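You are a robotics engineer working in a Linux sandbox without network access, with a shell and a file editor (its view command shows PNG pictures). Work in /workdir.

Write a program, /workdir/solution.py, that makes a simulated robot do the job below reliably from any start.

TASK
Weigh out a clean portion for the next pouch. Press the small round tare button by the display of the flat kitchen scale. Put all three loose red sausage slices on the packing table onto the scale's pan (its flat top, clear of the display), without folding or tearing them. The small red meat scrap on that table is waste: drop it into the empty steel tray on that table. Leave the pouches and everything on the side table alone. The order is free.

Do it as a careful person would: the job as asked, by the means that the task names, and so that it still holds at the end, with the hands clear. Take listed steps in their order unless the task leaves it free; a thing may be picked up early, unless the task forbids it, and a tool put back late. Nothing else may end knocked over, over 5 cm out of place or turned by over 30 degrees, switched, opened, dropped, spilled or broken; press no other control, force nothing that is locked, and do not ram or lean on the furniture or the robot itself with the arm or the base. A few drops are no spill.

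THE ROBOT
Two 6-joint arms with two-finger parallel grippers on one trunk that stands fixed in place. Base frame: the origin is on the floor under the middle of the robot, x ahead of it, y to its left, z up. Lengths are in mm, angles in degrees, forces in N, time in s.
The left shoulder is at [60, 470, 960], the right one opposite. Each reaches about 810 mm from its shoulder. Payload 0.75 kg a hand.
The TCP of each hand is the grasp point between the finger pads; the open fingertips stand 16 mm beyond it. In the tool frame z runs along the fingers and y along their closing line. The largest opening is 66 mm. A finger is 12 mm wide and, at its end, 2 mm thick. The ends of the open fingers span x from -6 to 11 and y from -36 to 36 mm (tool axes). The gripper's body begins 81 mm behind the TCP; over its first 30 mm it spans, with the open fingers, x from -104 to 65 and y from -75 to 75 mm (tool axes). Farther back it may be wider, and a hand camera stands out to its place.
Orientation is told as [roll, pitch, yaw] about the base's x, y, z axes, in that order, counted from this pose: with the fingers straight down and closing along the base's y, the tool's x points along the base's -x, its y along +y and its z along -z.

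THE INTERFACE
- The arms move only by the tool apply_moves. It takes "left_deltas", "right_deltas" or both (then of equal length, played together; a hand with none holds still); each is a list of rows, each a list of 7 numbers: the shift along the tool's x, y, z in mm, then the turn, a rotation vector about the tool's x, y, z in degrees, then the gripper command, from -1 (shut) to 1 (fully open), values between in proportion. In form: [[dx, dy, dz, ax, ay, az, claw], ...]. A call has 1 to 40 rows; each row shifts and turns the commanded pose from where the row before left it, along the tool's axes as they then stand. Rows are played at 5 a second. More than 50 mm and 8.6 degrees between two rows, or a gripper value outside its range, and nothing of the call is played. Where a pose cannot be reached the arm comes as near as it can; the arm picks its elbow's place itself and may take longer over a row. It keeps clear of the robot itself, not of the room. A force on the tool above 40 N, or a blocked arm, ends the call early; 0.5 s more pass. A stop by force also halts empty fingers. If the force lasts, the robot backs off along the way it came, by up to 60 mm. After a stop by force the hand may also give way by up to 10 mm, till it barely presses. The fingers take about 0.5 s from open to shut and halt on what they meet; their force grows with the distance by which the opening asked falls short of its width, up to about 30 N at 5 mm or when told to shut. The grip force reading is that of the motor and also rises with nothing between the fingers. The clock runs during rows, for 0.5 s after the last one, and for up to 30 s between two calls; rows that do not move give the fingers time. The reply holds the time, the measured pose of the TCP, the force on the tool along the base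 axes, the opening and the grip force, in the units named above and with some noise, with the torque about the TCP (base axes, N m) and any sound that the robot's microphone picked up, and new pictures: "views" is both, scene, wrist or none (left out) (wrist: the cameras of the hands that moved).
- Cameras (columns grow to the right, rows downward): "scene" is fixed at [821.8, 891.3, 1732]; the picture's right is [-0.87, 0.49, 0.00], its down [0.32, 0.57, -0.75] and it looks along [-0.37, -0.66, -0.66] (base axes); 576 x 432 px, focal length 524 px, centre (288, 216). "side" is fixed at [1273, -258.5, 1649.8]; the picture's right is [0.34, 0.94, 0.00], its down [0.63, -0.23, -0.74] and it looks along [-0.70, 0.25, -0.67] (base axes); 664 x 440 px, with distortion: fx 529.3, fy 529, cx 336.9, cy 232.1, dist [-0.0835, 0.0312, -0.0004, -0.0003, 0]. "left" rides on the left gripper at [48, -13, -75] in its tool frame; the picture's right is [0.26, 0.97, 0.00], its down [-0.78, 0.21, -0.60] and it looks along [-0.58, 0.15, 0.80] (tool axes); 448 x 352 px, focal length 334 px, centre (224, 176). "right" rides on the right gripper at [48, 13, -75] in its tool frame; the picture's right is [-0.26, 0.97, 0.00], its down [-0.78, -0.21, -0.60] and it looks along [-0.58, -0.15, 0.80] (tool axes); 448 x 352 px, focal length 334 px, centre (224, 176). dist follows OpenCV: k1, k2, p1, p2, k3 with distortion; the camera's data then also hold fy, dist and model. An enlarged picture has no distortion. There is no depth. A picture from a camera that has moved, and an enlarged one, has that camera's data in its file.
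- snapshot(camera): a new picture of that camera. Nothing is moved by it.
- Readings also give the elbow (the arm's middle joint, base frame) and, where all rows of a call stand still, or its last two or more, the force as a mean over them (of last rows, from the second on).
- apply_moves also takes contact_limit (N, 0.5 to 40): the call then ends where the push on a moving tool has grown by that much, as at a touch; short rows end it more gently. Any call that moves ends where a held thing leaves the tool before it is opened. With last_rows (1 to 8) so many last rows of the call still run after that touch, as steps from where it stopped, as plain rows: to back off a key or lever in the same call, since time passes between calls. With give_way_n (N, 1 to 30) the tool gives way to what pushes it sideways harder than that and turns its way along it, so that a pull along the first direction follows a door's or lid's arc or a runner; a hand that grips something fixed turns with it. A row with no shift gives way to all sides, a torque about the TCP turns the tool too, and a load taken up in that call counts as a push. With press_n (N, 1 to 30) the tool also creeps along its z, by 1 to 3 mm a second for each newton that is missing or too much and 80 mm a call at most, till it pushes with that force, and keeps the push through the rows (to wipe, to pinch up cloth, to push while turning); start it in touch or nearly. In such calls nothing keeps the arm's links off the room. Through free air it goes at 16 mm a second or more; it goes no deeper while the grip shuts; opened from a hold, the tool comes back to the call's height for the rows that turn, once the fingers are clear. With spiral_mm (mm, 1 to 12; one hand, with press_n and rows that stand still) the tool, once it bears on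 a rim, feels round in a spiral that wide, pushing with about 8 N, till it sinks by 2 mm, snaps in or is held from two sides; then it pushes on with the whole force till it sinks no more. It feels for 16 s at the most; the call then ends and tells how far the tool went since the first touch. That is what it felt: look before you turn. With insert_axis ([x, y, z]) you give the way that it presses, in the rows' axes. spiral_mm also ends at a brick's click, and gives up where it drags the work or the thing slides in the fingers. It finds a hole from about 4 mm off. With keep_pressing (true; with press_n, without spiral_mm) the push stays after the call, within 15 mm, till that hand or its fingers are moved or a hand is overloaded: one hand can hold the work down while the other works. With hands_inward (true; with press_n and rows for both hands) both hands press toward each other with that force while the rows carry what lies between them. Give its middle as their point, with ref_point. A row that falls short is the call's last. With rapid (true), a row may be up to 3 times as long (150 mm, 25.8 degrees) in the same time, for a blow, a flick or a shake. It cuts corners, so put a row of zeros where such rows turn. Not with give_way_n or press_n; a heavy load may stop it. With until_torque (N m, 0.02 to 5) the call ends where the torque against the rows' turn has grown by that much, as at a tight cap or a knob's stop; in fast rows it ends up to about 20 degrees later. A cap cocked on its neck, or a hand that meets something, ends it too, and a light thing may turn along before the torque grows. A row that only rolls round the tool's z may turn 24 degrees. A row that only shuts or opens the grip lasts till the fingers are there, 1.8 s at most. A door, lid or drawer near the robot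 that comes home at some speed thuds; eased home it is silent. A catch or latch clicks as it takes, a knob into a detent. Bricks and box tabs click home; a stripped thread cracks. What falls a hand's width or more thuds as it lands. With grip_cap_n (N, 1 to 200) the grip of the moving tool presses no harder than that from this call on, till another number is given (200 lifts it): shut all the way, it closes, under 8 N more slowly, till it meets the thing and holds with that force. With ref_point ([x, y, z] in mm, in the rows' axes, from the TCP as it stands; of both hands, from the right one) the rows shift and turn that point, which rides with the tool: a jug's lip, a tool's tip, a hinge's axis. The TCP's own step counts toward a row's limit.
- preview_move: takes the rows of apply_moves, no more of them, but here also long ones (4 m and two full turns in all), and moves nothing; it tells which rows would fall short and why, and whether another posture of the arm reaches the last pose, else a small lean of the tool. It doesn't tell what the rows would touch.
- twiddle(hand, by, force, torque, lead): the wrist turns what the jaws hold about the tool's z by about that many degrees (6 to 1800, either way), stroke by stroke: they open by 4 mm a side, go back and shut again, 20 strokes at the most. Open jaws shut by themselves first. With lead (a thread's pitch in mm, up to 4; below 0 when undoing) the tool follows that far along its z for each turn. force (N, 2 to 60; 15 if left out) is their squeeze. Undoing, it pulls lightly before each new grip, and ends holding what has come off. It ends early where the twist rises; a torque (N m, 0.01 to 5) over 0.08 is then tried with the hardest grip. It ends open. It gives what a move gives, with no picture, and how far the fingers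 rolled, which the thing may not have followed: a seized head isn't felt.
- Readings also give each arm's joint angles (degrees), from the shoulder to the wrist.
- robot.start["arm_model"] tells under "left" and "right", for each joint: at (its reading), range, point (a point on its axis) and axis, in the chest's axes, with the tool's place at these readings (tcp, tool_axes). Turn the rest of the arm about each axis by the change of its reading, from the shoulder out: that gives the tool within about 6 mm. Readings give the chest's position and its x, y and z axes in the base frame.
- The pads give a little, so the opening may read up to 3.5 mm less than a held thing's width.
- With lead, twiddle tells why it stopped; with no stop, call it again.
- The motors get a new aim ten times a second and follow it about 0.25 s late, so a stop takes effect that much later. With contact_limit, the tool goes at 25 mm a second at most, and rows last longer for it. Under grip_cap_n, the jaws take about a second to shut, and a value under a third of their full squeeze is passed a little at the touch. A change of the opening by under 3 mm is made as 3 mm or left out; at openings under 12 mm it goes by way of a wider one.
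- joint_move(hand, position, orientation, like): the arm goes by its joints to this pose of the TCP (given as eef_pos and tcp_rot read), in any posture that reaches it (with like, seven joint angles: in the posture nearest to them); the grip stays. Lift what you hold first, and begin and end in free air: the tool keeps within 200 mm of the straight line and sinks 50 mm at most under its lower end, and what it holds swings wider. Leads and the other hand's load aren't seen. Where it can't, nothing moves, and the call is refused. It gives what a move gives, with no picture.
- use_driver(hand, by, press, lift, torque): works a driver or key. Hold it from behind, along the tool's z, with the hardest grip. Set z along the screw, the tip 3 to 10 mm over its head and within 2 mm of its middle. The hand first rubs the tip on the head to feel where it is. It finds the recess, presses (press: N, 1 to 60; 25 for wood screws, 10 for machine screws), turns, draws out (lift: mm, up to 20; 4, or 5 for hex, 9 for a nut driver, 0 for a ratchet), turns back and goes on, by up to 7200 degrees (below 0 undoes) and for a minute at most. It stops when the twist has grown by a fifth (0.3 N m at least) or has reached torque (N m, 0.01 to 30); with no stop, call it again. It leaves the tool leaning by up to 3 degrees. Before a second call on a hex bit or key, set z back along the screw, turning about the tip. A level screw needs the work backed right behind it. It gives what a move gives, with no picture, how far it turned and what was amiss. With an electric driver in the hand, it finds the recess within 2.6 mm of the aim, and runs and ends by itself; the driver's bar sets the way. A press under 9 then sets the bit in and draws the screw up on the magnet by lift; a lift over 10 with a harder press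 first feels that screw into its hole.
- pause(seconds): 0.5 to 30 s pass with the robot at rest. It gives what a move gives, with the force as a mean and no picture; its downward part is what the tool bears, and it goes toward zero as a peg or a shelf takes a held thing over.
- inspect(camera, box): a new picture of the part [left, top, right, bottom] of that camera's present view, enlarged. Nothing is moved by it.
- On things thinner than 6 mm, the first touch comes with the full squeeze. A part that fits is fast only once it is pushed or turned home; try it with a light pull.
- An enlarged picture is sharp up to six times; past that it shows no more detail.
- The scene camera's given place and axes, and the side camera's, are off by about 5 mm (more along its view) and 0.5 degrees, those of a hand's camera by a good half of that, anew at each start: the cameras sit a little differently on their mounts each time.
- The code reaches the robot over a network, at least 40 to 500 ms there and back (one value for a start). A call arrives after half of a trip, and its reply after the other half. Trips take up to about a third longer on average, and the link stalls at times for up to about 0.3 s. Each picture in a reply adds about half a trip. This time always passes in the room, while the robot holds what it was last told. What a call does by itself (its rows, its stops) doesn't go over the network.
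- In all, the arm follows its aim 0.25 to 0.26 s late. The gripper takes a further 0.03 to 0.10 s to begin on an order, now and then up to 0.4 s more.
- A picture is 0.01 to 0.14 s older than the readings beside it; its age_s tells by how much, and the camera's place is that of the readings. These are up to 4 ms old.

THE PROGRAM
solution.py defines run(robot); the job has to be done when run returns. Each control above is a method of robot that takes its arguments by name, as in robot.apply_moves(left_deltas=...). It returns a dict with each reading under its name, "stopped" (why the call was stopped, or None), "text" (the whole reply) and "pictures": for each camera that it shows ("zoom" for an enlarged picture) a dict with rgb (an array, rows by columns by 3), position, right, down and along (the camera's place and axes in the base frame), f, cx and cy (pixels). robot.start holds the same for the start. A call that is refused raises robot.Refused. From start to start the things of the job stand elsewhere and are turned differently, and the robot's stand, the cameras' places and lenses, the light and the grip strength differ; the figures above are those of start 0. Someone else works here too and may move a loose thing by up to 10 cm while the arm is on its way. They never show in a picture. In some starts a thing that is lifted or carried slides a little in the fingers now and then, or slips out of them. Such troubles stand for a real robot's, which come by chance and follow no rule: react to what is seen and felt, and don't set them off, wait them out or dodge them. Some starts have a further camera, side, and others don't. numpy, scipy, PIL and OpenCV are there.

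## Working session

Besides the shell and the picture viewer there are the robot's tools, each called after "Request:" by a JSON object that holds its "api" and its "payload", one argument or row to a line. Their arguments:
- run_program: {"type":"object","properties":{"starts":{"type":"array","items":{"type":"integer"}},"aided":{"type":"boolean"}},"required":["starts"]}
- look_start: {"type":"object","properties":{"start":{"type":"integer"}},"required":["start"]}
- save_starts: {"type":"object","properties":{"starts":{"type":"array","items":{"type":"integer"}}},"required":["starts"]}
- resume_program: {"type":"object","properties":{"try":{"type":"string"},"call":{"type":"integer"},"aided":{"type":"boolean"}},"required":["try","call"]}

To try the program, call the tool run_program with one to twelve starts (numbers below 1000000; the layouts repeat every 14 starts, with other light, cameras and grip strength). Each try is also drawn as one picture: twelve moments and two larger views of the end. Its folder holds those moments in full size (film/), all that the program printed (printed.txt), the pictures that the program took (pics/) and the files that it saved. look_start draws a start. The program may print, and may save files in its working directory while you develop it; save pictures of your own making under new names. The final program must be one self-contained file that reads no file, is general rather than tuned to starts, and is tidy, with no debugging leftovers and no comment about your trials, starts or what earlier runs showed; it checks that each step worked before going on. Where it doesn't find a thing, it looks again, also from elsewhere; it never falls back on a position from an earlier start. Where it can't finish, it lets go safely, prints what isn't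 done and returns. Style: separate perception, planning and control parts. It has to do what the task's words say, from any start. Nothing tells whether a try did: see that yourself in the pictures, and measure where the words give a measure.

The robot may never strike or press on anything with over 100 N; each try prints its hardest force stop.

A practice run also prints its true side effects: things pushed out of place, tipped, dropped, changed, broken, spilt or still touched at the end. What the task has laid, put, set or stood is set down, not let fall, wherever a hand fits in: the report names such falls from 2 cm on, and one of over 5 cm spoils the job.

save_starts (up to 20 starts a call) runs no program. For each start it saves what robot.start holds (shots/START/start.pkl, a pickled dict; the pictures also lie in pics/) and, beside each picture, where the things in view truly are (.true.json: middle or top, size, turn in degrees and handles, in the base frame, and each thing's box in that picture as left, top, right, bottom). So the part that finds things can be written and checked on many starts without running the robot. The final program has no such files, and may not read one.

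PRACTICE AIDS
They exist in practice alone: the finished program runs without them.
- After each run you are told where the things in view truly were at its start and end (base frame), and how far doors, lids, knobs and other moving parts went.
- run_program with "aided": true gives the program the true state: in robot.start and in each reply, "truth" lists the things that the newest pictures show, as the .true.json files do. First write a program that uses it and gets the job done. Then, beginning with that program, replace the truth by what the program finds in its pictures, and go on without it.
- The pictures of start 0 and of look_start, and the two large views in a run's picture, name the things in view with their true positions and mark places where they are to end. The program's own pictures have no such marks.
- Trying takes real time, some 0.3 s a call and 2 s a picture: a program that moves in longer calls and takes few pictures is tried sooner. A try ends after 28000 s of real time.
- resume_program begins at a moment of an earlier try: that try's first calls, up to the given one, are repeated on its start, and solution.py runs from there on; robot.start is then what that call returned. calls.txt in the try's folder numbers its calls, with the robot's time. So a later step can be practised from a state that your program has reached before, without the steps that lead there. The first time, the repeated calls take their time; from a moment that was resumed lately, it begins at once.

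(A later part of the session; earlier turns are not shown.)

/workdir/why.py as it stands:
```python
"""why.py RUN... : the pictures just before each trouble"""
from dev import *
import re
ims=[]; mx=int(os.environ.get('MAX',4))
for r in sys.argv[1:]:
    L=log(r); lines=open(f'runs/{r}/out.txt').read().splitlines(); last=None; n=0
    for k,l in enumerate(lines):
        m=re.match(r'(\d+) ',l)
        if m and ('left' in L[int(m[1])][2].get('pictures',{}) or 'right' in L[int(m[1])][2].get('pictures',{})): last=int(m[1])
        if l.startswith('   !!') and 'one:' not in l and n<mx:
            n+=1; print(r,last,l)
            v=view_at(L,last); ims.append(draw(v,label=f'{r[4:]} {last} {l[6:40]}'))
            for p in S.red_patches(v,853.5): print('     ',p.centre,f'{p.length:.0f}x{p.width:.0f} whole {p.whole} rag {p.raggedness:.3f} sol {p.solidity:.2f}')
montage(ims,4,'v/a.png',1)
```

Request:
{"api": "run_program", "payload": {
  "starts": [34,35,36,37,38,39,42,45]
}}

```text
start 34: the program ran to its end; ended at 381 s after 348 calls; force stops 0; side effects: none; picture: runs/016_start34/film.png
truly, at the start (base frame, mm): kitchen scale tare button middle [631.0, 335.0, 869.0], slid to -0.0 (shut 0.0, open 2.0); loose sausage slice middle [388.0, 240.0, 855.0]; kitchen scale pan top [527.0, 280.0, 868.0], turned 90.0 degrees; loose sausage slice middle [389.0, 320.0, 854.0]; loose sausage slice middle [360.0, 390.0, 853.0]; sausage scrap middle [338.0, -146.0, 852.0], turned -163.0 degrees; steel tray middle [654.0, -248.0, 870.0], turned 104.0 degrees; slice of the part-filled pouch middle [400.0, -61.0, 861.0]; slice of the part-filled pouch middle [426.0, -46.0, 862.0]; part-filled pouch middle [418.0, -18.0, 861.0]; slice of the part-filled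 pouch middle [428.0, -28.0, 854.0]; slice of the part-filled pouch middle [445.0, -25.0, 862.0]; slice of the part-filled pouch middle [451.0, -4.0, 854.0]; slice of the part-filled pouch middle [462.0, -1.0, 861.0]; sealed sausage pack middle [598.0, 758.0, 865.0], turned -173.0 degrees; sealed sausage pack middle [595.0, 845.0, 894.0], turned 4.0 degrees
truly, at the end (base frame, mm): kitchen scale tare button middle [631.0, 335.0, 869.0], slid to -0.0 (shut 0.0, open 2.0); loose sausage slice middle [519.0, 239.0, 873.0]; kitchen scale pan top [527.0, 280.0, 868.0], turned 90.0 degrees; loose sausage slice middle [520.0, 283.0, 872.0]; loose sausage slice middle [521.0, 325.0, 871.0]; sausage scrap middle [638.0, -269.0, 857.0], turned -155.0 degrees; steel tray middle [654.0, -248.0, 870.0], turned 104.0 degrees; slice of the part-filled pouch middle [400.0, -61.0, 861.0]; slice of the part-filled pouch middle [426.0, -46.0, 862.0]; part-filled pouch middle [418.0, -18.0, 861.0]; slice of the part-filled pouch middle [428.0, -28.0, 854.0]; slice of the part-filled pouch middle [445.0, -25.0, 862.0]; slice of the part-filled pouch middle [451.0, -4.0, 854.0]; slice of the part-filled pouch middle [462.0, -1.0, 861.0]; sealed sausage pack middle [595.0, 845.0, 894.0], turned 4.0 degrees; sealed sausage pack middle [598.0, 758.0, 865.0], turned -173.0 degrees
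truly, parts that move: kitchen scale tare button slides from 0 (shut) to 2 (open) mm: -0 at the start, -0 to 2 on the way, -0 at the end
slices: the slice is not in the fingers
slices: the slice is not in the fingers
slices: the slice is not in the fingers
Done: tared, three slices on the pan, scrap in the tray.

start 35: the program ran to its end; ended at 321 s after 302 calls; force stops 0; side effects: none; picture: runs/016_start35/film.png
truly, at the start (base frame, mm): kitchen scale tare button middle [631.0, 335.0, 869.0], slid to -0.0 (shut 0.0, open 2.0); loose sausage slice middle [388.0, 240.0, 855.0]; kitchen scale pan top [527.0, 280.0, 868.0], turned 90.0 degrees; loose sausage slice middle [389.0, 320.0, 854.0]; loose sausage slice middle [360.0, 390.0, 853.0]; sausage scrap middle [409.0, -196.0, 852.0], turned -134.0 degrees; steel tray middle [584.0, -239.0, 870.0], turned 169.0 degrees; slice of the part-filled pouch middle [400.0, -61.0, 861.0]; slice of the part-filled pouch middle [407.0, -54.0, 854.0]; slice of the part-filled pouch middle [426.0, -46.0, 862.0]; part-filled pouch middle [418.0, -18.0, 861.0]; slice of the part-filled pouch middle [428.0, -28.0, 854.0]; slice of the part-filled pouch middle [445.0, -25.0, 862.0]; slice of the part-filled pouch middle [451.0, -4.0, 854.0]; slice of the part-filled pouch middle [462.0, -1.0, 861.0]; sealed sausage pack middle [598.0, 758.0, 865.0], turned -173.0 degrees
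truly, at the end (base frame, mm): kitchen scale tare button middle [631.0, 335.0, 869.0], slid to -0.0 (shut 0.0, open 2.0); loose sausage slice middle [520.0, 236.0, 873.0]; kitchen scale pan top [527.0, 280.0, 868.0], turned 90.0 degrees; loose sausage slice middle [522.0, 282.0, 872.0]; loose sausage slice middle [503.0, 332.0, 871.0]; sausage scrap middle [572.0, -236.0, 857.0], turned -163.0 degrees; steel tray middle [584.0, -239.0, 870.0], turned 169.0 degrees; slice of the part-filled pouch middle [400.0, -61.0, 861.0]; slice of the part-filled pouch middle [407.0, -54.0, 854.0]; slice of the part-filled pouch middle [426.0, -46.0, 862.0]; part-filled pouch middle [418.0, -18.0, 861.0]; slice of the part-filled pouch middle [428.0, -28.0, 854.0]; slice of the part-filled pouch middle [445.0, -25.0, 862.0]; slice of the part-filled pouch middle [451.0, -4.0, 854.0]; slice of the part-filled pouch middle [462.0, -1.0, 861.0]; sealed sausage pack middle [598.0, 758.0, 865.0], turned -173.0 degrees
truly, parts that move: kitchen scale tare button slides from 0 (shut) to 2 (open) mm: -0 at the start, -0 to 2 on the way, -0 at the end
slices: the slice is not in the fingers
slices: the slice is not in the fingers
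Done: tared, three slices on the pan, scrap in the tray.

start 36: the program ran to its end; ended at 641 s after 581 calls; force stops 0; side effects: none; picture: runs/016_start36/film.png
truly, at the start (base frame, mm): kitchen scale tare button middle [631.0, 335.0, 869.0], slid to -0.0 (shut 0.0, open 2.0); loose sausage slice middle [388.0, 240.0, 855.0]; kitchen scale pan top [527.0, 280.0, 868.0], turned 90.0 degrees; loose sausage slice middle [389.0, 320.0, 854.0]; loose sausage slice middle [360.0, 390.0, 853.0]; sausage scrap middle [334.0, -157.0, 852.0], turned -154.0 degrees; steel tray middle [617.0, -242.0, 870.0], turned 10.0 degrees; slice of the part-filled pouch middle [400.0, -61.0, 861.0]; slice of the part-filled pouch middle [426.0, -46.0, 862.0]; part-filled pouch middle [418.0, -18.0, 861.0]; slice of the part-filled pouch middle [445.0, -25.0, 862.0]; slice of the part-filled pouch middle [451.0, -5.0, 854.0]; slice of the part-filled pouch middle [462.0, -1.0, 861.0]; sealed sausage pack middle [595.0, 845.0, 894.0], turned 4.0 degrees; sealed sausage pack middle [598.0, 758.0, 865.0], turned -173.0 degrees; top pouch of the fan middle [494.0, 502.0, 852.0]
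truly, at the end (base frame, mm): kitchen scale tare button middle [630.0, 334.0, 869.0], slid to -0.0 (shut 0.0, open 2.0); loose sausage slice middle [520.0, 239.0, 873.0]; kitchen scale pan top [527.0, 278.0, 868.0], turned 91.0 degrees; loose sausage slice middle [527.0, 327.0, 872.0]; loose sausage slice middle [526.0, 283.0, 871.0]; sausage scrap middle [598.0, -243.0, 857.0], turned -155.0 degrees; steel tray middle [617.0, -242.0, 870.0], turned 10.0 degrees; slice of the part-filled pouch middle [400.0, -61.0, 861.0]; slice of the part-filled pouch middle [426.0, -46.0, 862.0]; part-filled pouch middle [418.0, -18.0, 861.0]; slice of the part-filled pouch middle [445.0, -25.0, 862.0]; slice of the part-filled pouch middle [451.0, -5.0, 854.0]; slice of the part-filled pouch middle [462.0, -1.0, 861.0]; sealed sausage pack middle [595.0, 845.0, 894.0], turned 4.0 degrees; sealed sausage pack middle [598.0, 758.0, 865.0], turned -173.0 degrees; top pouch of the fan middle [494.0, 502.0, 852.0]
truly, parts that move: kitchen scale tare button slides from 0 (shut) to 2 (open) mm: -0 at the start, -0 to 2 on the way, -0 at the end
slices: the slice is not in the fingers
slices: the slice is not in the fingers
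slices: the slice is not in the fingers
slices: the slice did not come up level
slices: the thing is not where it was seen
slices: the slice did not come up level
slices: the thing is not where it was seen
slices: the thing is not where it was seen
slices: the thing is not where it was seen
slices: the thing is not where it was seen
slices: the thing is not where it was seen
slices: the slice did not come up level
slices: the thing is not where it was seen
Done: tared, three slices on the pan, scrap in the tray.

start 37: the program ran to its end; ended at 456 s after 385 calls; force stops 0; side effects: none; picture: runs/016_start37/film.png
truly, at the start (base frame, mm): kitchen scale tare button middle [631.0, 335.0, 869.0], slid to -0.0 (shut 0.0, open 2.0); loose sausage slice middle [388.0, 240.0, 855.0]; kitchen scale pan top [527.0, 280.0, 868.0], turned 90.0 degrees; loose sausage slice middle [389.0, 320.0, 854.0]; loose sausage slice middle [360.0, 390.0, 853.0]; sausage scrap middle [378.0, -177.0, 852.0], turned -100.0 degrees; steel tray middle [592.0, -256.0, 870.0], turned 10.0 degrees; slice of the part-filled pouch middle [400.0, -61.0, 861.0]; slice of the part-filled pouch middle [426.0, -46.0, 862.0]; part-filled pouch middle [418.0, -18.0, 861.0]; slice of the part-filled pouch middle [445.0, -25.0, 862.0]; slice of the part-filled pouch middle [462.0, -1.0, 861.0]; sealed sausage pack middle [598.0, 758.0, 865.0], turned -173.0 degrees; sealed sausage pack middle [595.0, 845.0, 894.0], turned 4.0 degrees; top pouch of the fan middle [494.0, 502.0, 852.0]; lower pouch of the fan middle [497.0, 499.0, 850.0]
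truly, at the end (base frame, mm): kitchen scale tare button middle [631.0, 335.0, 869.0], slid to -0.0 (shut 0.0, open 2.0); loose sausage slice middle [521.0, 237.0, 873.0]; kitchen scale pan top [527.0, 280.0, 868.0], turned 90.0 degrees; loose sausage slice middle [528.0, 281.0, 872.0]; loose sausage slice middle [525.0, 324.0, 871.0]; sausage scrap middle [564.0, -271.0, 857.0], turned -168.0 degrees; steel tray middle [592.0, -256.0, 870.0], turned 10.0 degrees; slice of the part-filled pouch middle [400.0, -61.0, 861.0]; slice of the part-filled pouch middle [426.0, -46.0, 862.0]; part-filled pouch middle [418.0, -18.0, 861.0]; slice of the part-filled pouch middle [445.0, -25.0, 862.0]; slice of the part-filled pouch middle [462.0, -1.0, 861.0]; sealed sausage pack middle [595.0, 845.0, 894.0], turned 4.0 degrees; sealed sausage pack middle [598.0, 758.0, 865.0], turned -173.0 degrees; top pouch of the fan middle [494.0, 502.0, 852.0]; lower pouch of the fan middle [497.0, 499.0, 850.0]
truly, parts that move: kitchen scale tare button slides from 0 (shut) to 2 (open) mm: -0 at the start, -0 to 2 on the way, -0 at the end
slices: the slice is not in the fingers
slices: the slice is not in the fingers
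slices: the slice did not come up level
slices: the slice is not in the fingers
Done: tared, three slices on the pan, scrap in the tray.

start 38: the program ran to its end; ended at 485 s after 412 calls; force stops 0; side effects: none; picture: runs/016_start38/film.png
truly, at the start (base frame, mm): kitchen scale tare button middle [631.0, 335.0, 869.0], slid to -0.0 (shut 0.0, open 2.0); loose sausage slice middle [388.0, 240.0, 855.0]; kitchen scale pan top [527.0, 280.0, 868.0], turned 90.0 degrees; loose sausage slice middle [389.0, 320.0, 854.0]; loose sausage slice middle [360.0, 390.0, 853.0]; sausage scrap middle [379.0, -289.0, 852.0], turned -131.0 degrees; steel tray middle [540.0, -225.0, 870.0], turned 0.0 degrees; slice of the part-filled pouch middle [400.0, -61.0, 861.0]; slice of the part-filled pouch middle [407.0, -54.0, 854.0]; slice of the part-filled pouch middle [426.0, -46.0, 862.0]; part-filled pouch middle [418.0, -18.0, 861.0]; slice of the part-filled pouch middle [428.0, -28.0, 854.0]; slice of the part-filled pouch middle [445.0, -25.0, 862.0]; slice of the part-filled pouch middle [451.0, -5.0, 854.0]; slice of the part-filled pouch middle [462.0, -1.0, 861.0]; top pouch of the fan middle [494.0, 502.0, 852.0]
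truly, at the end (base frame, mm): kitchen scale tare button middle [639.0, 335.0, 869.0], slid to -0.0 (shut 0.0, open 2.0); loose sausage slice middle [530.0, 235.0, 873.0]; kitchen scale pan top [536.0, 277.0, 868.0], turned 91.0 degrees; loose sausage slice middle [535.0, 274.0, 872.0]; loose sausage slice middle [533.0, 312.0, 871.0]; sausage scrap middle [512.0, -248.0, 857.0], turned -151.0 degrees; steel tray middle [540.0, -225.0, 870.0], turned 0.0 degrees; slice of the part-filled pouch middle [400.0, -61.0, 861.0]; slice of the part-filled pouch middle [426.0, -46.0, 862.0]; part-filled pouch middle [418.0, -18.0, 861.0]; slice of the part-filled pouch middle [428.0, -28.0, 854.0]; slice of the part-filled pouch middle [445.0, -25.0, 862.0]; slice of the part-filled pouch middle [451.0, -5.0, 854.0]; slice of the part-filled pouch middle [462.0, -1.0, 861.0]; top pouch of the fan middle [494.0, 502.0, 852.0]; lower pouch of the fan middle [497.0, 499.0, 850.0]
truly, parts that move: kitchen scale tare button slides from 0 (shut) to 2 (open) mm: -0 at the start, -0 to 2 on the way, -0 at the end
slices: the slice is not in the fingers
slices: the slice is not in the fingers
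slices: the hand met something on the way down
slices: the move was stopped: stopped in row 1 (left hand): the held thing left the tool; the commanded pose is now the measured one
slices: the slice is not in the fingers
Done: tared, three slices on the pan, scrap in the tray.

start 39: the program ran to its end; ended at 700 s after 457 calls; force stops 0; side effects: none; picture: runs/016_start39/film.png
truly, at the start (base frame, mm): kitchen scale tare button middle [681.0, 285.0, 869.0], slid to -0.0 (shut 0.0, open 2.0); loose sausage slice middle [438.0, 190.0, 855.0]; kitchen scale pan top [577.0, 230.0, 868.0], turned 90.0 degrees; loose sausage slice middle [439.0, 270.0, 854.0]; loose sausage slice middle [410.0, 340.0, 853.0]; sausage scrap middle [367.0, -269.0, 852.0], turned -123.0 degrees; steel tray middle [640.0, -307.0, 870.0], turned -19.0 degrees; slice of the part-filled pouch middle [450.0, -111.0, 861.0]; slice of the part-filled pouch middle [476.0, -96.0, 862.0]; part-filled pouch middle [468.0, -68.0, 861.0]; slice of the part-filled pouch middle [495.0, -75.0, 862.0]; sealed sausage pack middle [645.0, 795.0, 894.0], turned 4.0 degrees; slice of the part-filled pouch middle [512.0, -51.0, 861.0]; sealed sausage pack middle [648.0, 708.0, 865.0], turned -173.0 degrees; slice of the filled pouch middle [440.0, 1006.0, 863.0]; slice of the filled pouch middle [443.0, 1017.0, 872.0]
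truly, at the end (base frame, mm): kitchen scale tare button middle [684.0, 290.0, 869.0], slid to -0.0 (shut 0.0, open 2.0); loose sausage slice middle [571.0, 272.0, 873.0]; kitchen scale pan top [584.0, 229.0, 868.0], turned 93.0 degrees; loose sausage slice middle [582.0, 187.0, 872.0]; loose sausage slice middle [563.0, 232.0, 871.0]; sausage scrap middle [623.0, -291.0, 857.0], turned -163.0 degrees; steel tray middle [640.0, -307.0, 870.0], turned -19.0 degrees; slice of the part-filled pouch middle [450.0, -111.0, 861.0]; slice of the part-filled pouch middle [476.0, -96.0, 862.0]; part-filled pouch middle [468.0, -68.0, 861.0]; slice of the part-filled pouch middle [495.0, -75.0, 862.0]; sealed sausage pack middle [645.0, 795.0, 894.0], turned 4.0 degrees; slice of the part-filled pouch middle [512.0, -51.0, 861.0]; sealed sausage pack middle [648.0, 708.0, 865.0], turned -173.0 degrees; slice of the filled pouch middle [440.0, 1006.0, 863.0]; slice of the filled pouch middle [443.0, 1017.0, 872.0]
truly, parts that move: kitchen scale tare button slides from 0 (shut) to 2 (open) mm: -0 at the start, -0 to 2 on the way, -0 at the end
slices: the slice is not in the fingers
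slices: the thing is not between the fingers
slices: the thing is not where it was seen
slices: the slice is not in the fingers
slices: the slice is not in the fingers
slices: the thing is not where it was seen
slices: the thing is not where it was seen
slices: the thing is not where it was seen
slices: the fingers stand on something
Done: tared, three slices on the pan, scrap in the tray.

start 42: the program ran to its end; ended at 824 s after 638 calls; force stops 0; side effects: none; picture: runs/016_start42/film.png
truly, at the start (base frame, mm): kitchen scale tare button middle [631.0, 285.0, 869.0], slid to -0.0 (shut 0.0, open 2.0); loose sausage slice middle [388.0, 190.0, 855.0]; kitchen scale pan top [527.0, 230.0, 868.0], turned 90.0 degrees; loose sausage slice middle [389.0, 270.0, 854.0]; loose sausage slice middle [360.0, 340.0, 853.0]; sausage scrap middle [492.0, -213.0, 852.0], turned -76.0 degrees; steel tray middle [586.0, -343.0, 870.0], turned 6.0 degrees; slice of the part-filled pouch middle [400.0, -111.0, 861.0]; slice of the part-filled pouch middle [426.0, -96.0, 862.0]; part-filled pouch middle [418.0, -68.0, 861.0]; slice of the part-filled pouch middle [428.0, -78.0, 854.0]; slice of the part-filled pouch middle [445.0, -75.0, 862.0]; slice of the part-filled pouch middle [451.0, -54.0, 854.0]; slice of the part-filled pouch middle [462.0, -51.0, 861.0]; sealed sausage pack middle [595.0, 795.0, 894.0], turned 4.0 degrees; sealed sausage pack middle [598.0, 708.0, 865.0], turned -173.0 degrees
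truly, at the end (base frame, mm): kitchen scale tare button middle [636.0, 284.0, 869.0], slid to -0.0 (shut 0.0, open 2.0); loose sausage slice middle [526.0, 184.0, 873.0]; kitchen scale pan top [532.0, 228.0, 868.0], turned 91.0 degrees; loose sausage slice middle [531.0, 224.0, 872.0]; loose sausage slice middle [533.0, 261.0, 871.0]; sausage scrap middle [633.0, -335.0, 857.0], turned -164.0 degrees; steel tray middle [666.0, -326.0, 870.0], turned 6.0 degrees; slice of the part-filled pouch middle [400.0, -111.0, 861.0]; slice of the part-filled pouch middle [407.0, -104.0, 854.0]; slice of the part-filled pouch middle [426.0, -96.0, 862.0]; part-filled pouch middle [418.0, -68.0, 861.0]; slice of the part-filled pouch middle [428.0, -78.0, 854.0]; slice of the part-filled pouch middle [445.0, -75.0, 862.0]; slice of the part-filled pouch middle [451.0, -54.0, 854.0]; slice of the part-filled pouch middle [462.0, -51.0, 861.0]; sealed sausage pack middle [595.0, 795.0, 894.0], turned 4.0 degrees
truly, parts that move: kitchen scale tare button slides from 0 (shut) to 2 (open) mm: -0 at the start, -0 to 2 on the way, -0 at the end
slices: the slice is not in the fingers
slices: the slice is not in the fingers
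slices: the fingers stand on something
slices: the thing is not where it was seen
slices: the fingers stand on something
slices: the hand met something on the way down
slices: the fingers stand on something
slices: the thing is not where it was seen
slices: the fingers stand on something
slices: the hand met something on the way down
slices: the hand met something on the way down
slices: the fingers stand on something
slices: the thing is not where it was seen
slices: the slice did not come up level
slices: the thing is not where it was seen
slices: the fingers stand on something
slices: the fingers stand on something
slices: the slice is not in the fingers
Done: tared, three slices on the pan, scrap in the tray.

start 45: the program ran to its end; ended at 376 s after 297 calls; force stops 0; side effects: none; picture: runs/016_start45/film.png
truly, at the start (base frame, mm): kitchen scale tare button middle [631.0, 285.0, 869.0], slid to -0.0 (shut 0.0, open 2.0); loose sausage slice middle [388.0, 190.0, 855.0]; kitchen scale pan top [527.0, 230.0, 868.0], turned 90.0 degrees; loose sausage slice middle [389.0, 270.0, 854.0]; loose sausage slice middle [360.0, 340.0, 853.0]; sausage scrap middle [468.0, -301.0, 852.0], turned -178.0 degrees; steel tray middle [628.0, -223.0, 870.0], turned 94.0 degrees; slice of the part-filled pouch middle [400.0, -111.0, 861.0]; slice of the part-filled pouch middle [426.0, -96.0, 862.0]; part-filled pouch middle [418.0, -68.0, 861.0]; slice of the part-filled pouch middle [428.0, -78.0, 854.0]; slice of the part-filled pouch middle [445.0, -75.0, 862.0]; slice of the part-filled pouch middle [451.0, -55.0, 854.0]; slice of the part-filled pouch middle [462.0, -51.0, 861.0]; sealed sausage pack middle [595.0, 795.0, 894.0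], turned 4.0 degrees; sealed sausage pack middle [598.0, 708.0, 865.0], turned -173.0 degrees
truly, at the end (base frame, mm): kitchen scale tare button middle [631.0, 285.0, 869.0], slid to -0.0 (shut 0.0, open 2.0); loose sausage slice middle [520.0, 188.0, 873.0]; kitchen scale pan top [527.0, 230.0, 868.0], turned 90.0 degrees; loose sausage slice middle [521.0, 231.0, 872.0]; loose sausage slice middle [489.0, 286.0, 871.0]; sausage scrap middle [631.0, -248.0, 857.0], turned -160.0 degrees; steel tray middle [628.0, -223.0, 870.0], turned 94.0 degrees; slice of the part-filled pouch middle [400.0, -111.0, 861.0]; slice of the part-filled pouch middle [407.0, -104.0, 854.0]; slice of the part-filled pouch middle [426.0, -96.0, 862.0]; part-filled pouch middle [418.0, -68.0, 861.0]; slice of the part-filled pouch middle [428.0, -78.0, 854.0]; slice of the part-filled pouch middle [445.0, -75.0, 862.0]; slice of the part-filled pouch middle [462.0, -51.0, 861.0]; sealed sausage pack middle [595.0, 795.0, 894.0], turned 4.0 degrees; sealed sausage pack middle [598.0, 708.0, 865.0], turned -173.0 degrees
truly, parts that move: kitchen scale tare button slides from 0 (shut) to 2 (open) mm: -0 at the start, -0 to 2 on the way, -0 at the end
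slices: the slice is not in the fingers
slices: the slice is not in the fingers
slices: the slice is not in the fingers
Done: tared, three slices on the pan, scrap in the tray.
```

```bash
cd /workdir && MAX=12 python3 why.py 016_start42 | grep -v "^     " ; grep -E "PROVOKED|!!|plan_grasp|# sight|fit_tilt" runs/016_start42/out.txt | sed 's/ \+/ /g' | sed -n 1,90p | cut -c1-110
```

```text
016_start42 64    !! slices: the slice is not in the fingers
016_start42 149    !! slices: the slice is not in the fingers
016_start42 175    !! slices: the fingers stand on something
016_start42 186    !! slices: the thing is not where it was seen
016_start42 205    !! slices: the fingers stand on something
016_start42 219    !! slices: the hand met something on the way down
016_start42 249    !! slices: the fingers stand on something
016_start42 261    !! slices: the thing is not where it was seen
016_start42 281    !! slices: the fingers stand on something
016_start42 293    !! slices: the hand met something on the way down
016_start42 311    !! slices: the hand met something on the way down
016_start42 346    !! slices: the fingers stand on something
 # sight (Patch[383.3 187.4] 91.3x34.9 a-54 z853.5 0.00)
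 # sight (Patch[384.9 186.4] 91.9x34.7 a-54 z853.5 0.00)
 # fit_tilt [-0.5 -1. -0.2]
 # plan_grasp Grasp y-54 l10 o52
 # sight (Patch[386. 187.3] 93.9x34.2 a-54 z853.5 0.00)
 # sight (Patch[386.1 185.5] 94.2x34.4 a-54 z853.5 0.00)
 # sight (Patch[386.7 184.7] 95.0x34.3 a-55 z853.5 0.00)
 # fit_tilt [-0.6 -0.5 -0.9]
 PROVOKED slip at [445. 183. 885.]
 !! slices: the slice is not in the fingers
 # sight (Patch[438.5 185.4] 94.2x32.1 a-33 z872.0 18.00)
 # sight (Patch[441.1 185. ] 94.2x32.2 a-33 z872.0 18.00)
 # fit_tilt [-0.4 -2. 0.3]
 # plan_grasp Grasp y-32 l10 o49
 # sight (Patch[446.8 182.1] 99.9x32.6 a-32 z872.0 18.00)
 # sight (Patch[445.8 182.6] 99.3x32.6 a-32 z872.0 18.00)
 # sight (Patch[445.4 183. ] 99.1x33.0 a-32 z872.0 18.00)
 # fit_tilt [0.3 0.5 0.1]
 # sight (Patch[384.6 267.5] 84.3x33.5 a-56 z854.0 0.00)
 # sight (Patch[385.9 266.9] 84.4x33.1 a-57 z854.0 0.00)
 # fit_tilt [-0.3 -0.7 -0.1]
 # plan_grasp Grasp y-56 l10 o51
 # sight (Patch[383.1 272.2] 84.7x32.8 a-57 z854.0 0.00)
 # sight (Patch[384.6 270. ] 85.3x32.8 a-57 z854.0 0.00)
 # sight (Patch[385.8 267.7] 85.7x33.0 a-57 z854.0 0.00)
 # fit_tilt [-1.6 -1. -0.4]
 PROVOKED slip at [428. 255. 885.]
 !! slices: the slice is not in the fingers
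 # sight (Patch[409.4 249.2] 85.5x32.1 a-70 z853.8 0.00)
 # sight (Patch[410.9 248.5] 85.2x31.3 a-70 z853.8 0.00)
 # fit_tilt [-0.3 -0.8 -0.1]
 # plan_grasp Grasp y-69 l20 o42
 # sight (Patch[401.9 264.4] 83.4x35.7 a-68 z853.8 0.00)
 # sight (Patch[403. 260.4] 84.5x30.1 a-71 z853.8 0.00)
 # sight (Patch[406.8 254.7] 86.2x30.2 a-71 z853.8 0.00)
 # fit_tilt [-3.1 -1.1 0.6]
 !! slices: the fingers stand on something
 # sight (Patch[409.6 250. ] 85.2x32.2 a-69 z853.8 0.00)
 # sight (Patch[410.9 249.3] 85.2x31.8 a-70 z853.8 0.00)
 # fit_tilt [-0.4 -0.7 -0.2]
 # plan_grasp Grasp y-69 l30 o43
 !! slices: the thing is not where it was seen
 # sight (Patch[409.1 249.4] 85.4x32.2 a-69 z853.8 0.00)
 # sight (Patch[410.7 248.9] 85.4x31.4 a-70 z853.8 0.00)
 # fit_tilt [-0.3 -0.9 -0.1]
 # plan_grasp Grasp y-69 l10 o43
 # sight (Patch[407.6 257.7] 85.2x30.9 a-70 z853.8 0.00)
 # sight (Patch[410.7 253.1] 86.1x35.8 a-67 z853.8 0.00)
 # sight (Patch[410.6 251.9] 86.4x30.9 a-71 z853.8 0.00)
 # fit_tilt [-1.7 -1.5 -1.1]
 !! slices: the fingers stand on something
 # sight (Patch[408.7 247.2] 85.2x32.2 a-71 z853.8 0.00)
 # sight (Patch[410.9 248. ] 85.5x31.7 a-71 z853.8 0.00)
 # fit_tilt [ 0.5 -1.3 0.4]
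 # plan_grasp Grasp y-70 l0 o43
 # sight (Patch[412.3 253.5] 80.4x31.6 a-71 z853.8 0.00)
 # sight (Patch[414. 250.4] 79.9x35.0 a-69 z853.8 0.00)
 # sight (Patch[412.5 251.2] 86.0x31.2 a-72 z853.8 0.00)
 # fit_tilt [-0.7 -0.2 -0.6]
 !! slices: the hand met something on the way down
 # sight (Patch[409.1 247.1] 85.4x32.3 a-71 z853.8 0.00)
 # sight (Patch[411.1 247.6] 85.5x31.8 a-72 z853.8 0.00)
 # fit_tilt [ 0.3 -1.2 0.3]
 # plan_grasp Grasp y-70 l20 o43
 # sight (Patch[400.6 264.9] 83.2x33.4 a-69 z853.8 0.00)
 # sight (Patch[404.2 259. ] 83.9x33.9 a-67 z853.8 0.00)
 # sight (Patch[406.6 255. ] 85.5x30.6 a-72 z853.8 0.00)
 # fit_tilt [-2.7 -1.9 0. ]
 !! slices: the fingers stand on something
 # sight (Patch[409.2 247.9] 85.5x32.1 a-71 z853.8 0.00)
 # sight (Patch[410.9 248.1] 85.3x31.7 a-71 z853.8 0.00)
 # fit_tilt [ 0.1 -1. 0.1]
 # plan_grasp Grasp y-71 l30 o42
 !! slices: the thing is not where it was seen
 # sight (Patch[409. 247.6] 85.3x32.3 a-71 z853.8 0.00)
 # sight (Patch[410.6 248.2] 85.1x31.7 a-71 z853.8 0.00)
 # fit_tilt [ 0.4 -1. 0.3]
 # plan_grasp Grasp y-70 l10 o43
 # sight (Patch[407.4 258.5] 84.7x32.6 a-69 z853.8 0.00)
 # sight (Patch[407.7 256.1] 85.1x30.8 a-71 z853.8 0.00)
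 # sight (Patch[409.6 252.6] 85.8x30.9 a-72 z853.8 0.00)
 # fit_tilt [-2.3 -0.6 0.1]
 !! slices: the fingers stand on something
 # sight (Patch[409.7 247.8] 85.4x32.3 a-70 z853.8 0.00)
 # sight (Patch[411.3 248.2] 85.3x31.6 a-71 z853.8 0.00)
 # fit_tilt [ 0.2 -1. 0.2]
 # plan_grasp Grasp y-70 l-10 o43
 # sight (Patch[413.5 253.1] 85.6x30.9 a-71 z853.8 0.00)
 # sight (Patch[413.5 251.5] 85.7x31.1 a-71 z853.8 0.00)
 # sight (Patch[415. 248.9] 85.5x32.3 a-69 z853.8 0.00)
```

View /workdir/v/a.png

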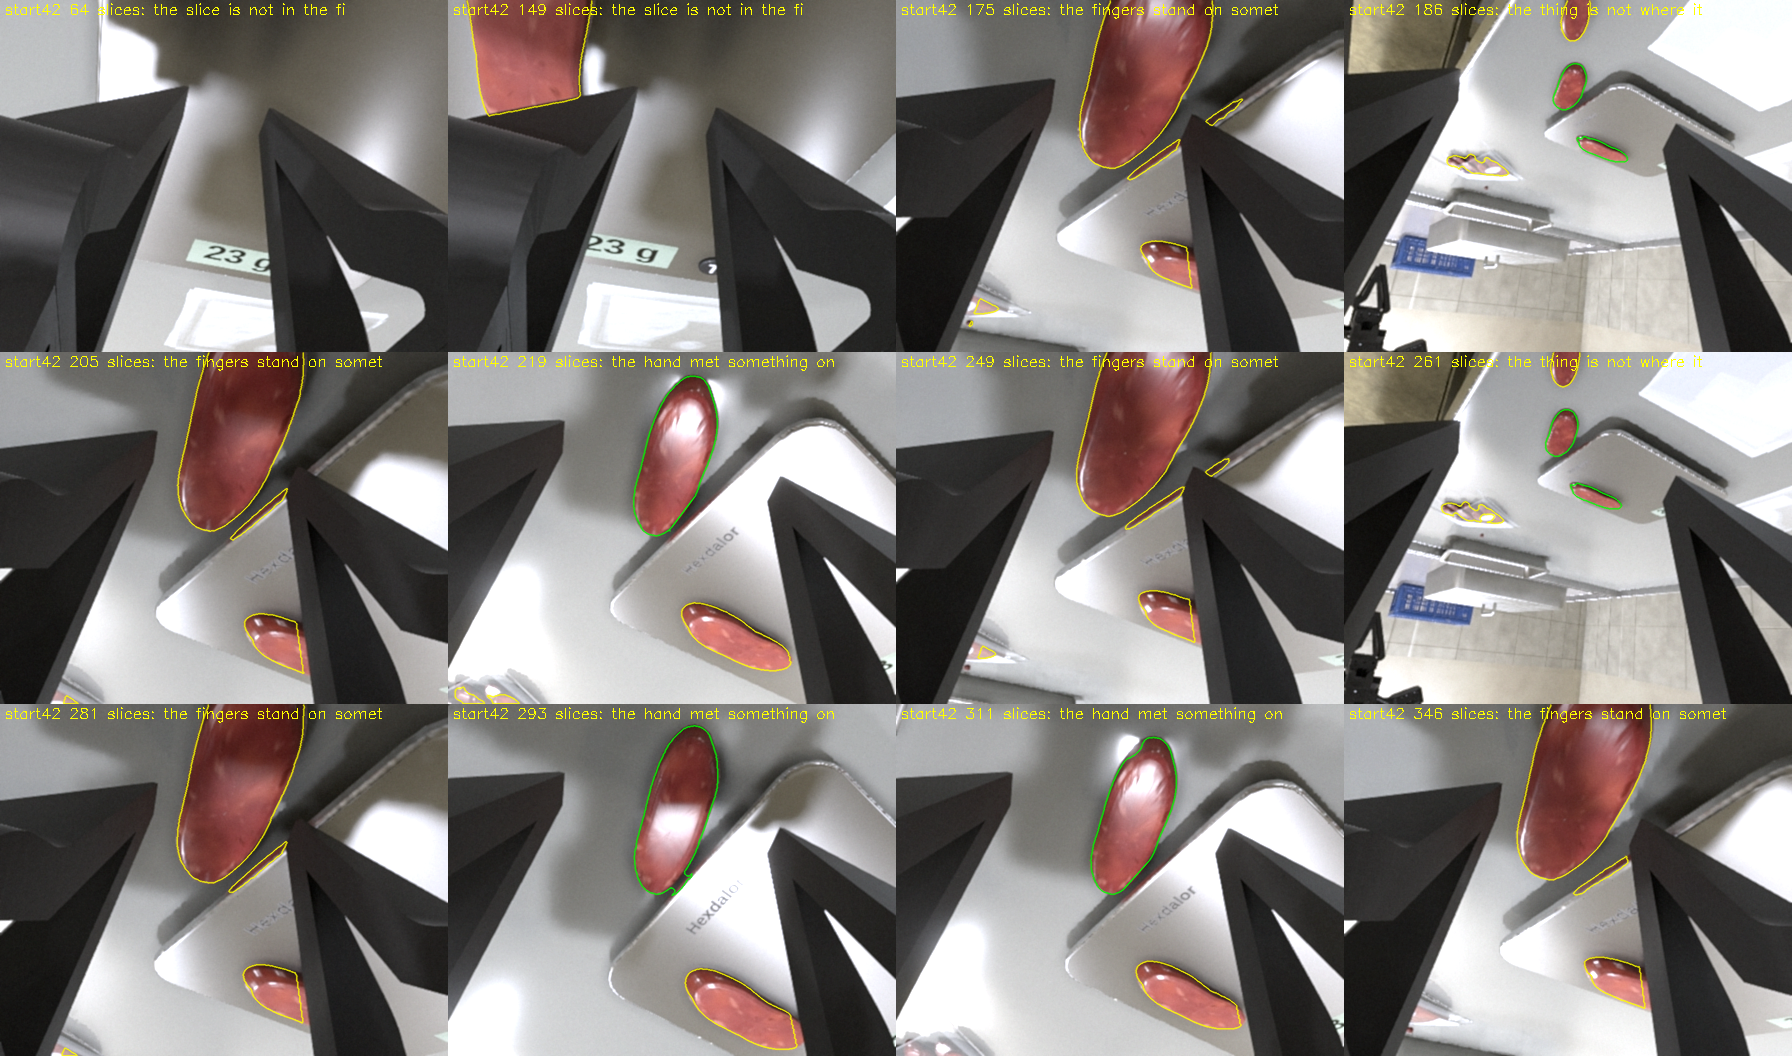

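```bash
cd /workdir && MAX=13 python3 why.py 016_start36 | sed 's/ \+/ /g' | cut -c1-100 | tail -42; grep -E "PROVOKED|!!|plan_grasp|# sight|fit_tilt|held_slope" runs/016_start36/out.txt | sed 's/ \+/ /g; s/# //' | awk '/PROVOKED/{n++} n>=3' | head -70 | cut -c1-90
```

```text
016_start36 245 !! slices: the slice did not come up level
 [391.6 345.7] 160x44 whole False rag 0.105 sol 0.71
 [492.1 232.6] 63x26 whole False rag 0.096 sol 0.96
016_start36 262 !! slices: the thing is not where it was seen
 [357. 415.9] 57x21 whole True rag 0.049 sol 0.80
 [405.9 332.7] 82x29 whole True rag 0.064 sol 0.98
 [519.4 261.5] 100x33 whole True rag 0.057 sol 0.97
 [368.1 53.7] 46x38 whole False rag 0.143 sol 0.68
 [405.9 81.2] 70x48 whole False rag 0.110 sol 0.63
016_start36 294 !! slices: the slice did not come up level
 [384.5 343. ] 148x42 whole False rag 0.103 sol 0.73
 [483.3 236.4] 72x29 whole False rag 0.108 sol 0.97
016_start36 358 !! slices: the thing is not where it was seen
 [392.3 335. ] 78x35 whole True rag 0.068 sol 0.91
 [503.6 308.2] 56x22 whole True rag 0.056 sol 0.97
 [496.1 267.6] 93x33 whole True rag 0.051 sol 0.97
016_start36 368 !! slices: the thing is not where it was seen
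 [374.6 337.7] 76x36 whole True rag 0.072 sol 0.88
 [473.3 270.1] 87x36 whole True rag 0.041 sol 0.96
 [479.4 310.1] 52x23 whole True rag 0.050 sol 0.95
016_start36 380 !! slices: the thing is not where it was seen
 [408.7 329.6] 82x40 whole True rag 0.067 sol 0.88
 [524.8 303.8] 60x22 whole True rag 0.057 sol 0.97
 [517.3 260.9] 99x33 whole True rag 0.058 sol 0.97
016_start36 407 !! slices: the thing is not where it was seen
 [444.2 298.5] 39x5 whole False rag 0.127 sol 0.88
 [540. 255.2] 107x34 whole True rag 0.076 sol 0.96
 [546.5 302.8] 66x23 whole True rag 0.054 sol 0.96
016_start36 420 !! slices: the thing is not where it was seen
 [418.5 318. ] 82x37 whole True rag 0.047 sol 0.91
 [528.8 290.6] 49x22 whole False rag 0.127 sol 0.96
 [532.3 247.9] 106x34 whole True rag 0.063 sol 0.97
016_start36 454 !! slices: the slice did not come up level
 [396.3 292.2] 3x2 whole True rag 0.130 sol 0.92
 [414.3 301.8] 42x32 whole False rag 0.052 sol 0.91
 [479.6 229.1] 25x3 whole False rag 0.109 sol 0.84
016_start36 471 !! slices: the thing is not where it was seen
 [365.4 339.5] 76x26 whole True rag 0.074 sol 0.97
 [395.3 329. ] 33x5 whole True rag 0.049 sol 0.74
 [471.4 271.8] 85x35 whole True rag 0.043 sol 0.96
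 [477.7 311.6] 51x23 whole True rag 0.044 sol 0.96
 [365.4 79.7] 96x72 whole False rag 0.070 sol 0.89
 PROVOKED slip at [426. 307. 883.]
 held_slope None
 !! slices: the slice is not in the fingers
 sight (Patch[358.4 401. ] 58.7x24.3 a-65 z851.7 0.00)
 sight (Patch[359.4 396. ] 58.6x24.1 a-66 z851.7 0.00)
 fit_tilt [-2.9 -0.6 -1.8]
 plan_grasp Grasp y-66 l10 o41
 sight (Patch[347. 384.4] 59.5x23.9 a-66 z851.7 0.00)
 sight (Patch[352.3 387.1] 59.1x23.8 a-66 z851.7 0.00)
 sight (Patch[356.5 388.2] 59.7x23.8 a-67 z851.7 0.00)
 fit_tilt [ 1.3 -3.2 2.6]
 held_slope 40.00
 !! slices: the slice did not come up level
 sight (Patch[357.3 401.6] 60.6x21.8 a-64 z851.7 0.00)
 sight (Patch[358.5 395.6] 60.9x21.9 a-65 z851.7 0.00)
 fit_tilt [-3.4 -0.7 -2.2]
 plan_grasp Grasp y-64 l0 o39
 !! slices: the thing is not where it was seen
 sight (Patch[355.6 399.2] 60.3x21.9 a-67 z851.7 0.00)
 sight (Patch[356.6 394.9] 60.4x21.7 a-68 z851.7 0.00)
 fit_tilt [-2.4 -0.6 -1.5]
 plan_grasp Grasp y-67 l20 o39
 sight (Patch[327.6 378.2] 60.0x20.4 a-67 z851.7 0.00)
 sight (Patch[334.6 384.6] 58.4x19.9 a-68 z851.7 0.00)
 sight (Patch[344.8 386.2] 59.2x20.6 a-68 z851.7 0.00)
 fit_tilt [ 3.2 -8.2 2. ]
 held_slope 40.00
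 !! slices: the slice did not come up level
 sight (Patch[355.6 399.7] 60.3x21.9 a-66 z851.7 0.00)
 sight (Patch[357.2 395. ] 60.6x22.2 a-67 z851.7 0.00)
 fit_tilt [-2.5 -0.9 -1.6]
 plan_grasp Grasp y-66 l-10 o39
 sight (Patch[361.5 388.1] 63.1x20.9 a-64 z851.7 0.00)
 sight (Patch[361.8 389.4] 63.4x20.8 a-66 z851.7 0.00)
 sight (Patch[362.6 389.4] 63.6x22.3 a-67 z851.7 0.00)
 fit_tilt [ 0.7 -0.6 -0.1]
 held_slope -8.00
 held_slope -4.00
 sight (Patch[412.8 306. ] 85.7x30.3 a-68 z857.2 0.00)
 sight (Patch[412.4 302.9] 84.9x29.5 a-69 z857.2 0.00)
 fit_tilt [-1.9 0.2 -1. ]
 plan_grasp Grasp y-68 l20 o40
 !! slices: the thing is not where it was seen
 sight (Patch[409.2 307.5] 85.2x30.2 a-69 z857.2 0.00)
 sight (Patch[410.8 303.6] 84.0x29.5 a-70 z857.2 0.00)
 fit_tilt [-2.3 -1. -1.3]
 plan_grasp Grasp y-69 l30 o41
 !! slices: the thing is not where it was seen
 sight (Patch[410.3 303.3] 85.0x30.2 a-70 z857.2 0.00)
 sight (Patch[411.2 301.4] 84.5x29.5 a-71 z857.2 0.00)
 fit_tilt [-1.1 -0.5 -0.5]
 plan_grasp Grasp y-70 l10 o40
 !! slices: the thing is not where it was seen
 !! slices: the thing is not where it was seen
 sight (Patch[410.9 301.9] 85.5x30.3 a-71 z857.2 0.00)
 sight (Patch[411.4 300.5] 84.6x29.6 a-72 z857.2 0.00)
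 fit_tilt [-0.9 -0.3 -0.4]
 plan_grasp Grasp y-71 l0 o40
 sight (Patch[407.2 300.3] 82.4x32.4 a-70 z857.2 0.00)
 !! slices: the thing is not where it was seen
 sight (Patch[410.4 300. ] 85.3x30.1 a-71 z857.2 0.00)
 sight (Patch[411.2 299.1] 84.4x29.5 a-72 z857.2 0.00)
 fit_tilt [-0.6 -0.5 -0.2]
 plan_grasp Grasp y-71 l20 o40
 sight (Patch[378.9 303.6] 85.0x34.3 a-70 z857.2 0.00)
 sight (Patch[384.3 302.4] 85.3x27.6 a-73 z857.2 0.00)
 sight (Patch[393.8 300.9] 85.8x27.5 a-73 z857.2 0.00)
 fit_tilt [-0.8 -5.1 3.3]
 held_slope -44.00
 !! slices: the slice did not come up level
```

View /workdir/v/a.png

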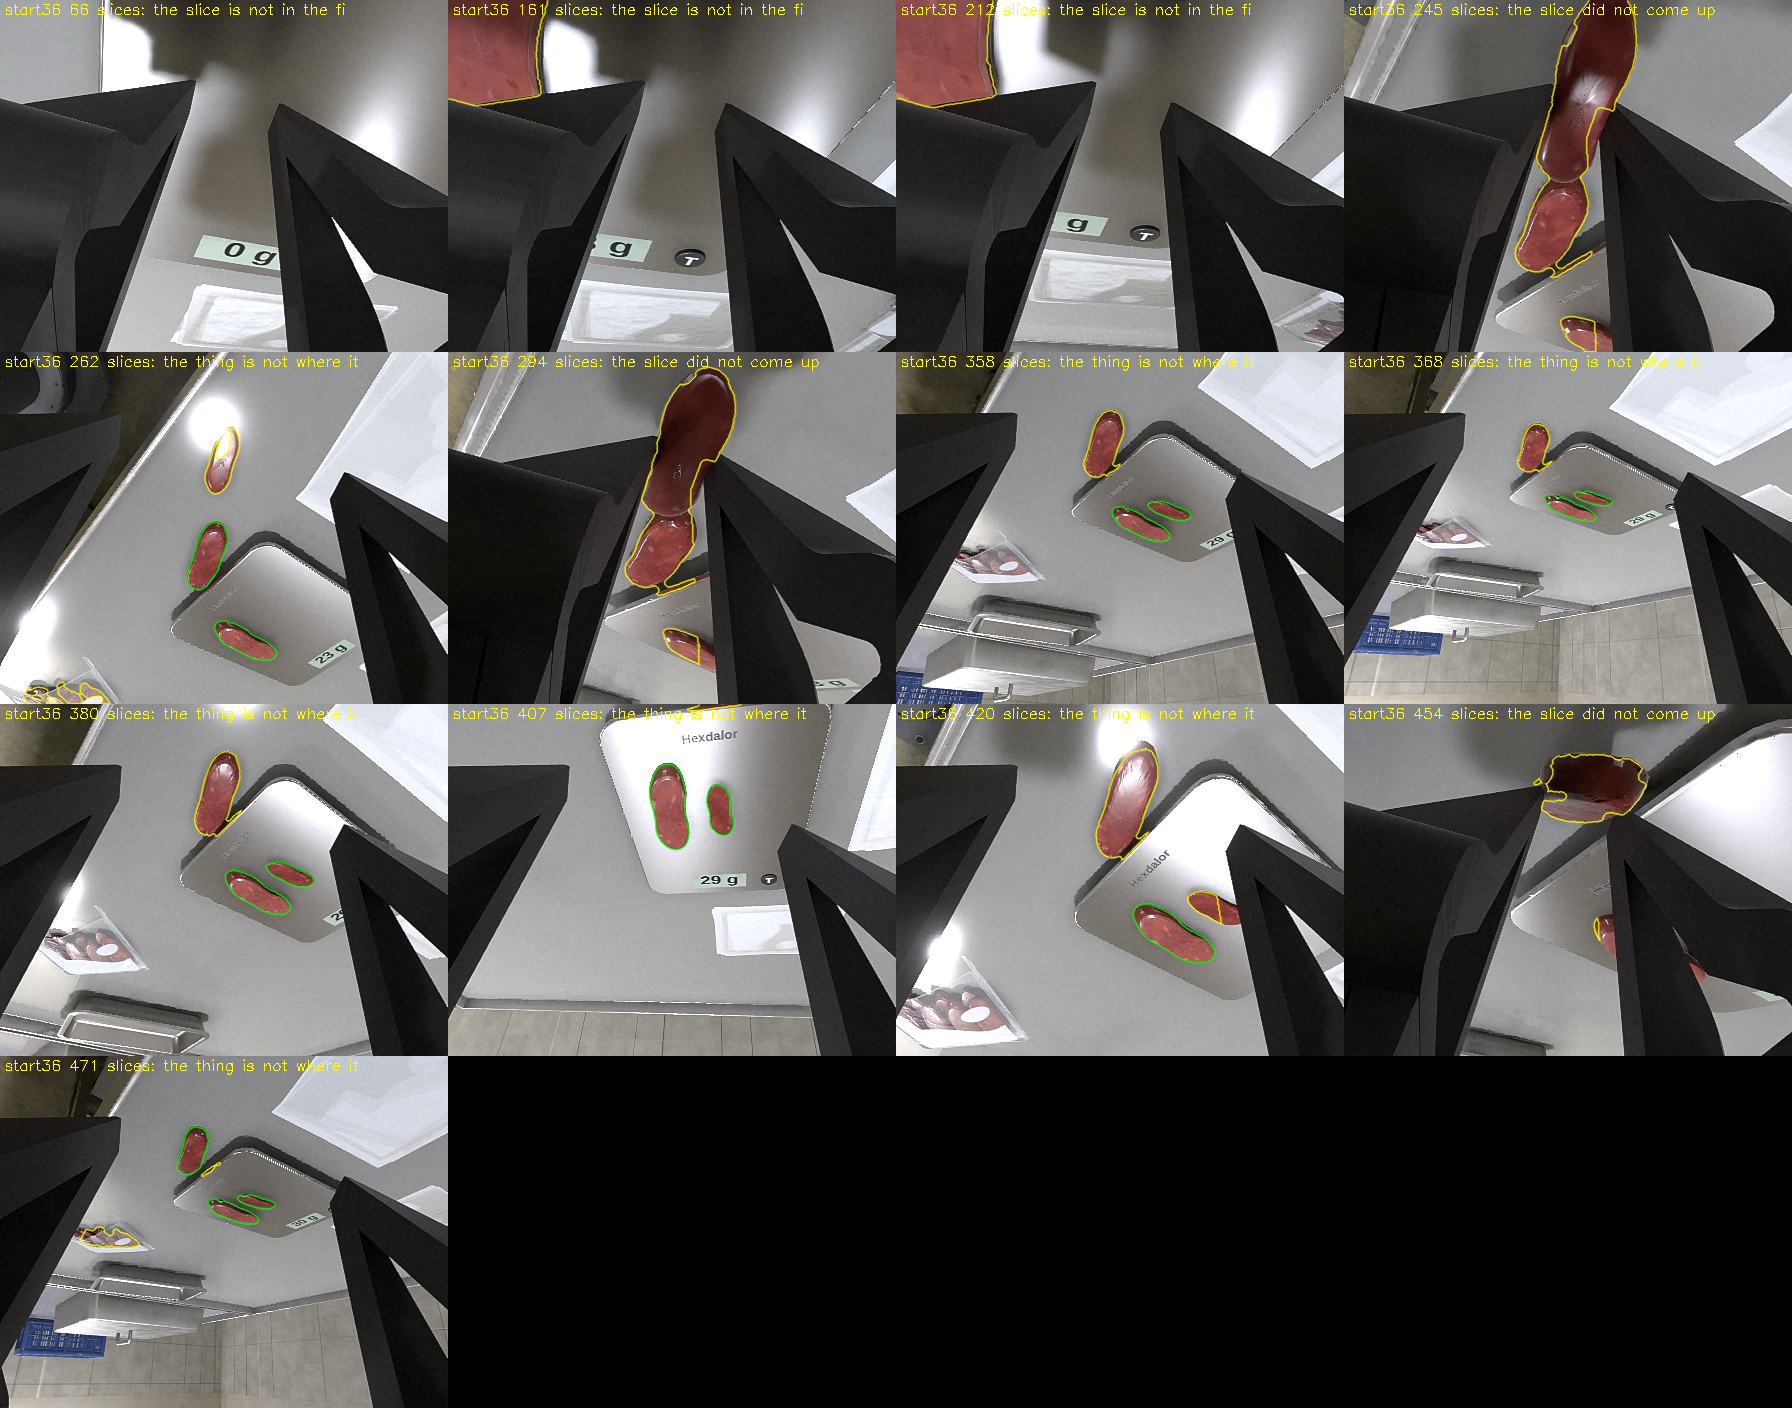

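```bash
cd /workdir && MAX=9 python3 why.py 016_start39 016_start38 >/dev/null; grep -E "PROVOKED|!!|plan_grasp|# sight|fit_tilt|held_slope|shift_b" runs/016_start39/out.txt | sed 's/ \+/ /g; s/# //' | awk '/PROVOKED/{n++} n>=1' | head -84 | cut -c1-80 | paste - - | column -t -s$'\t'; cut -d' ' -f2 runs/016_start39/out.txt | grep -c "search"
```

```text
13bash: column: command not found
```

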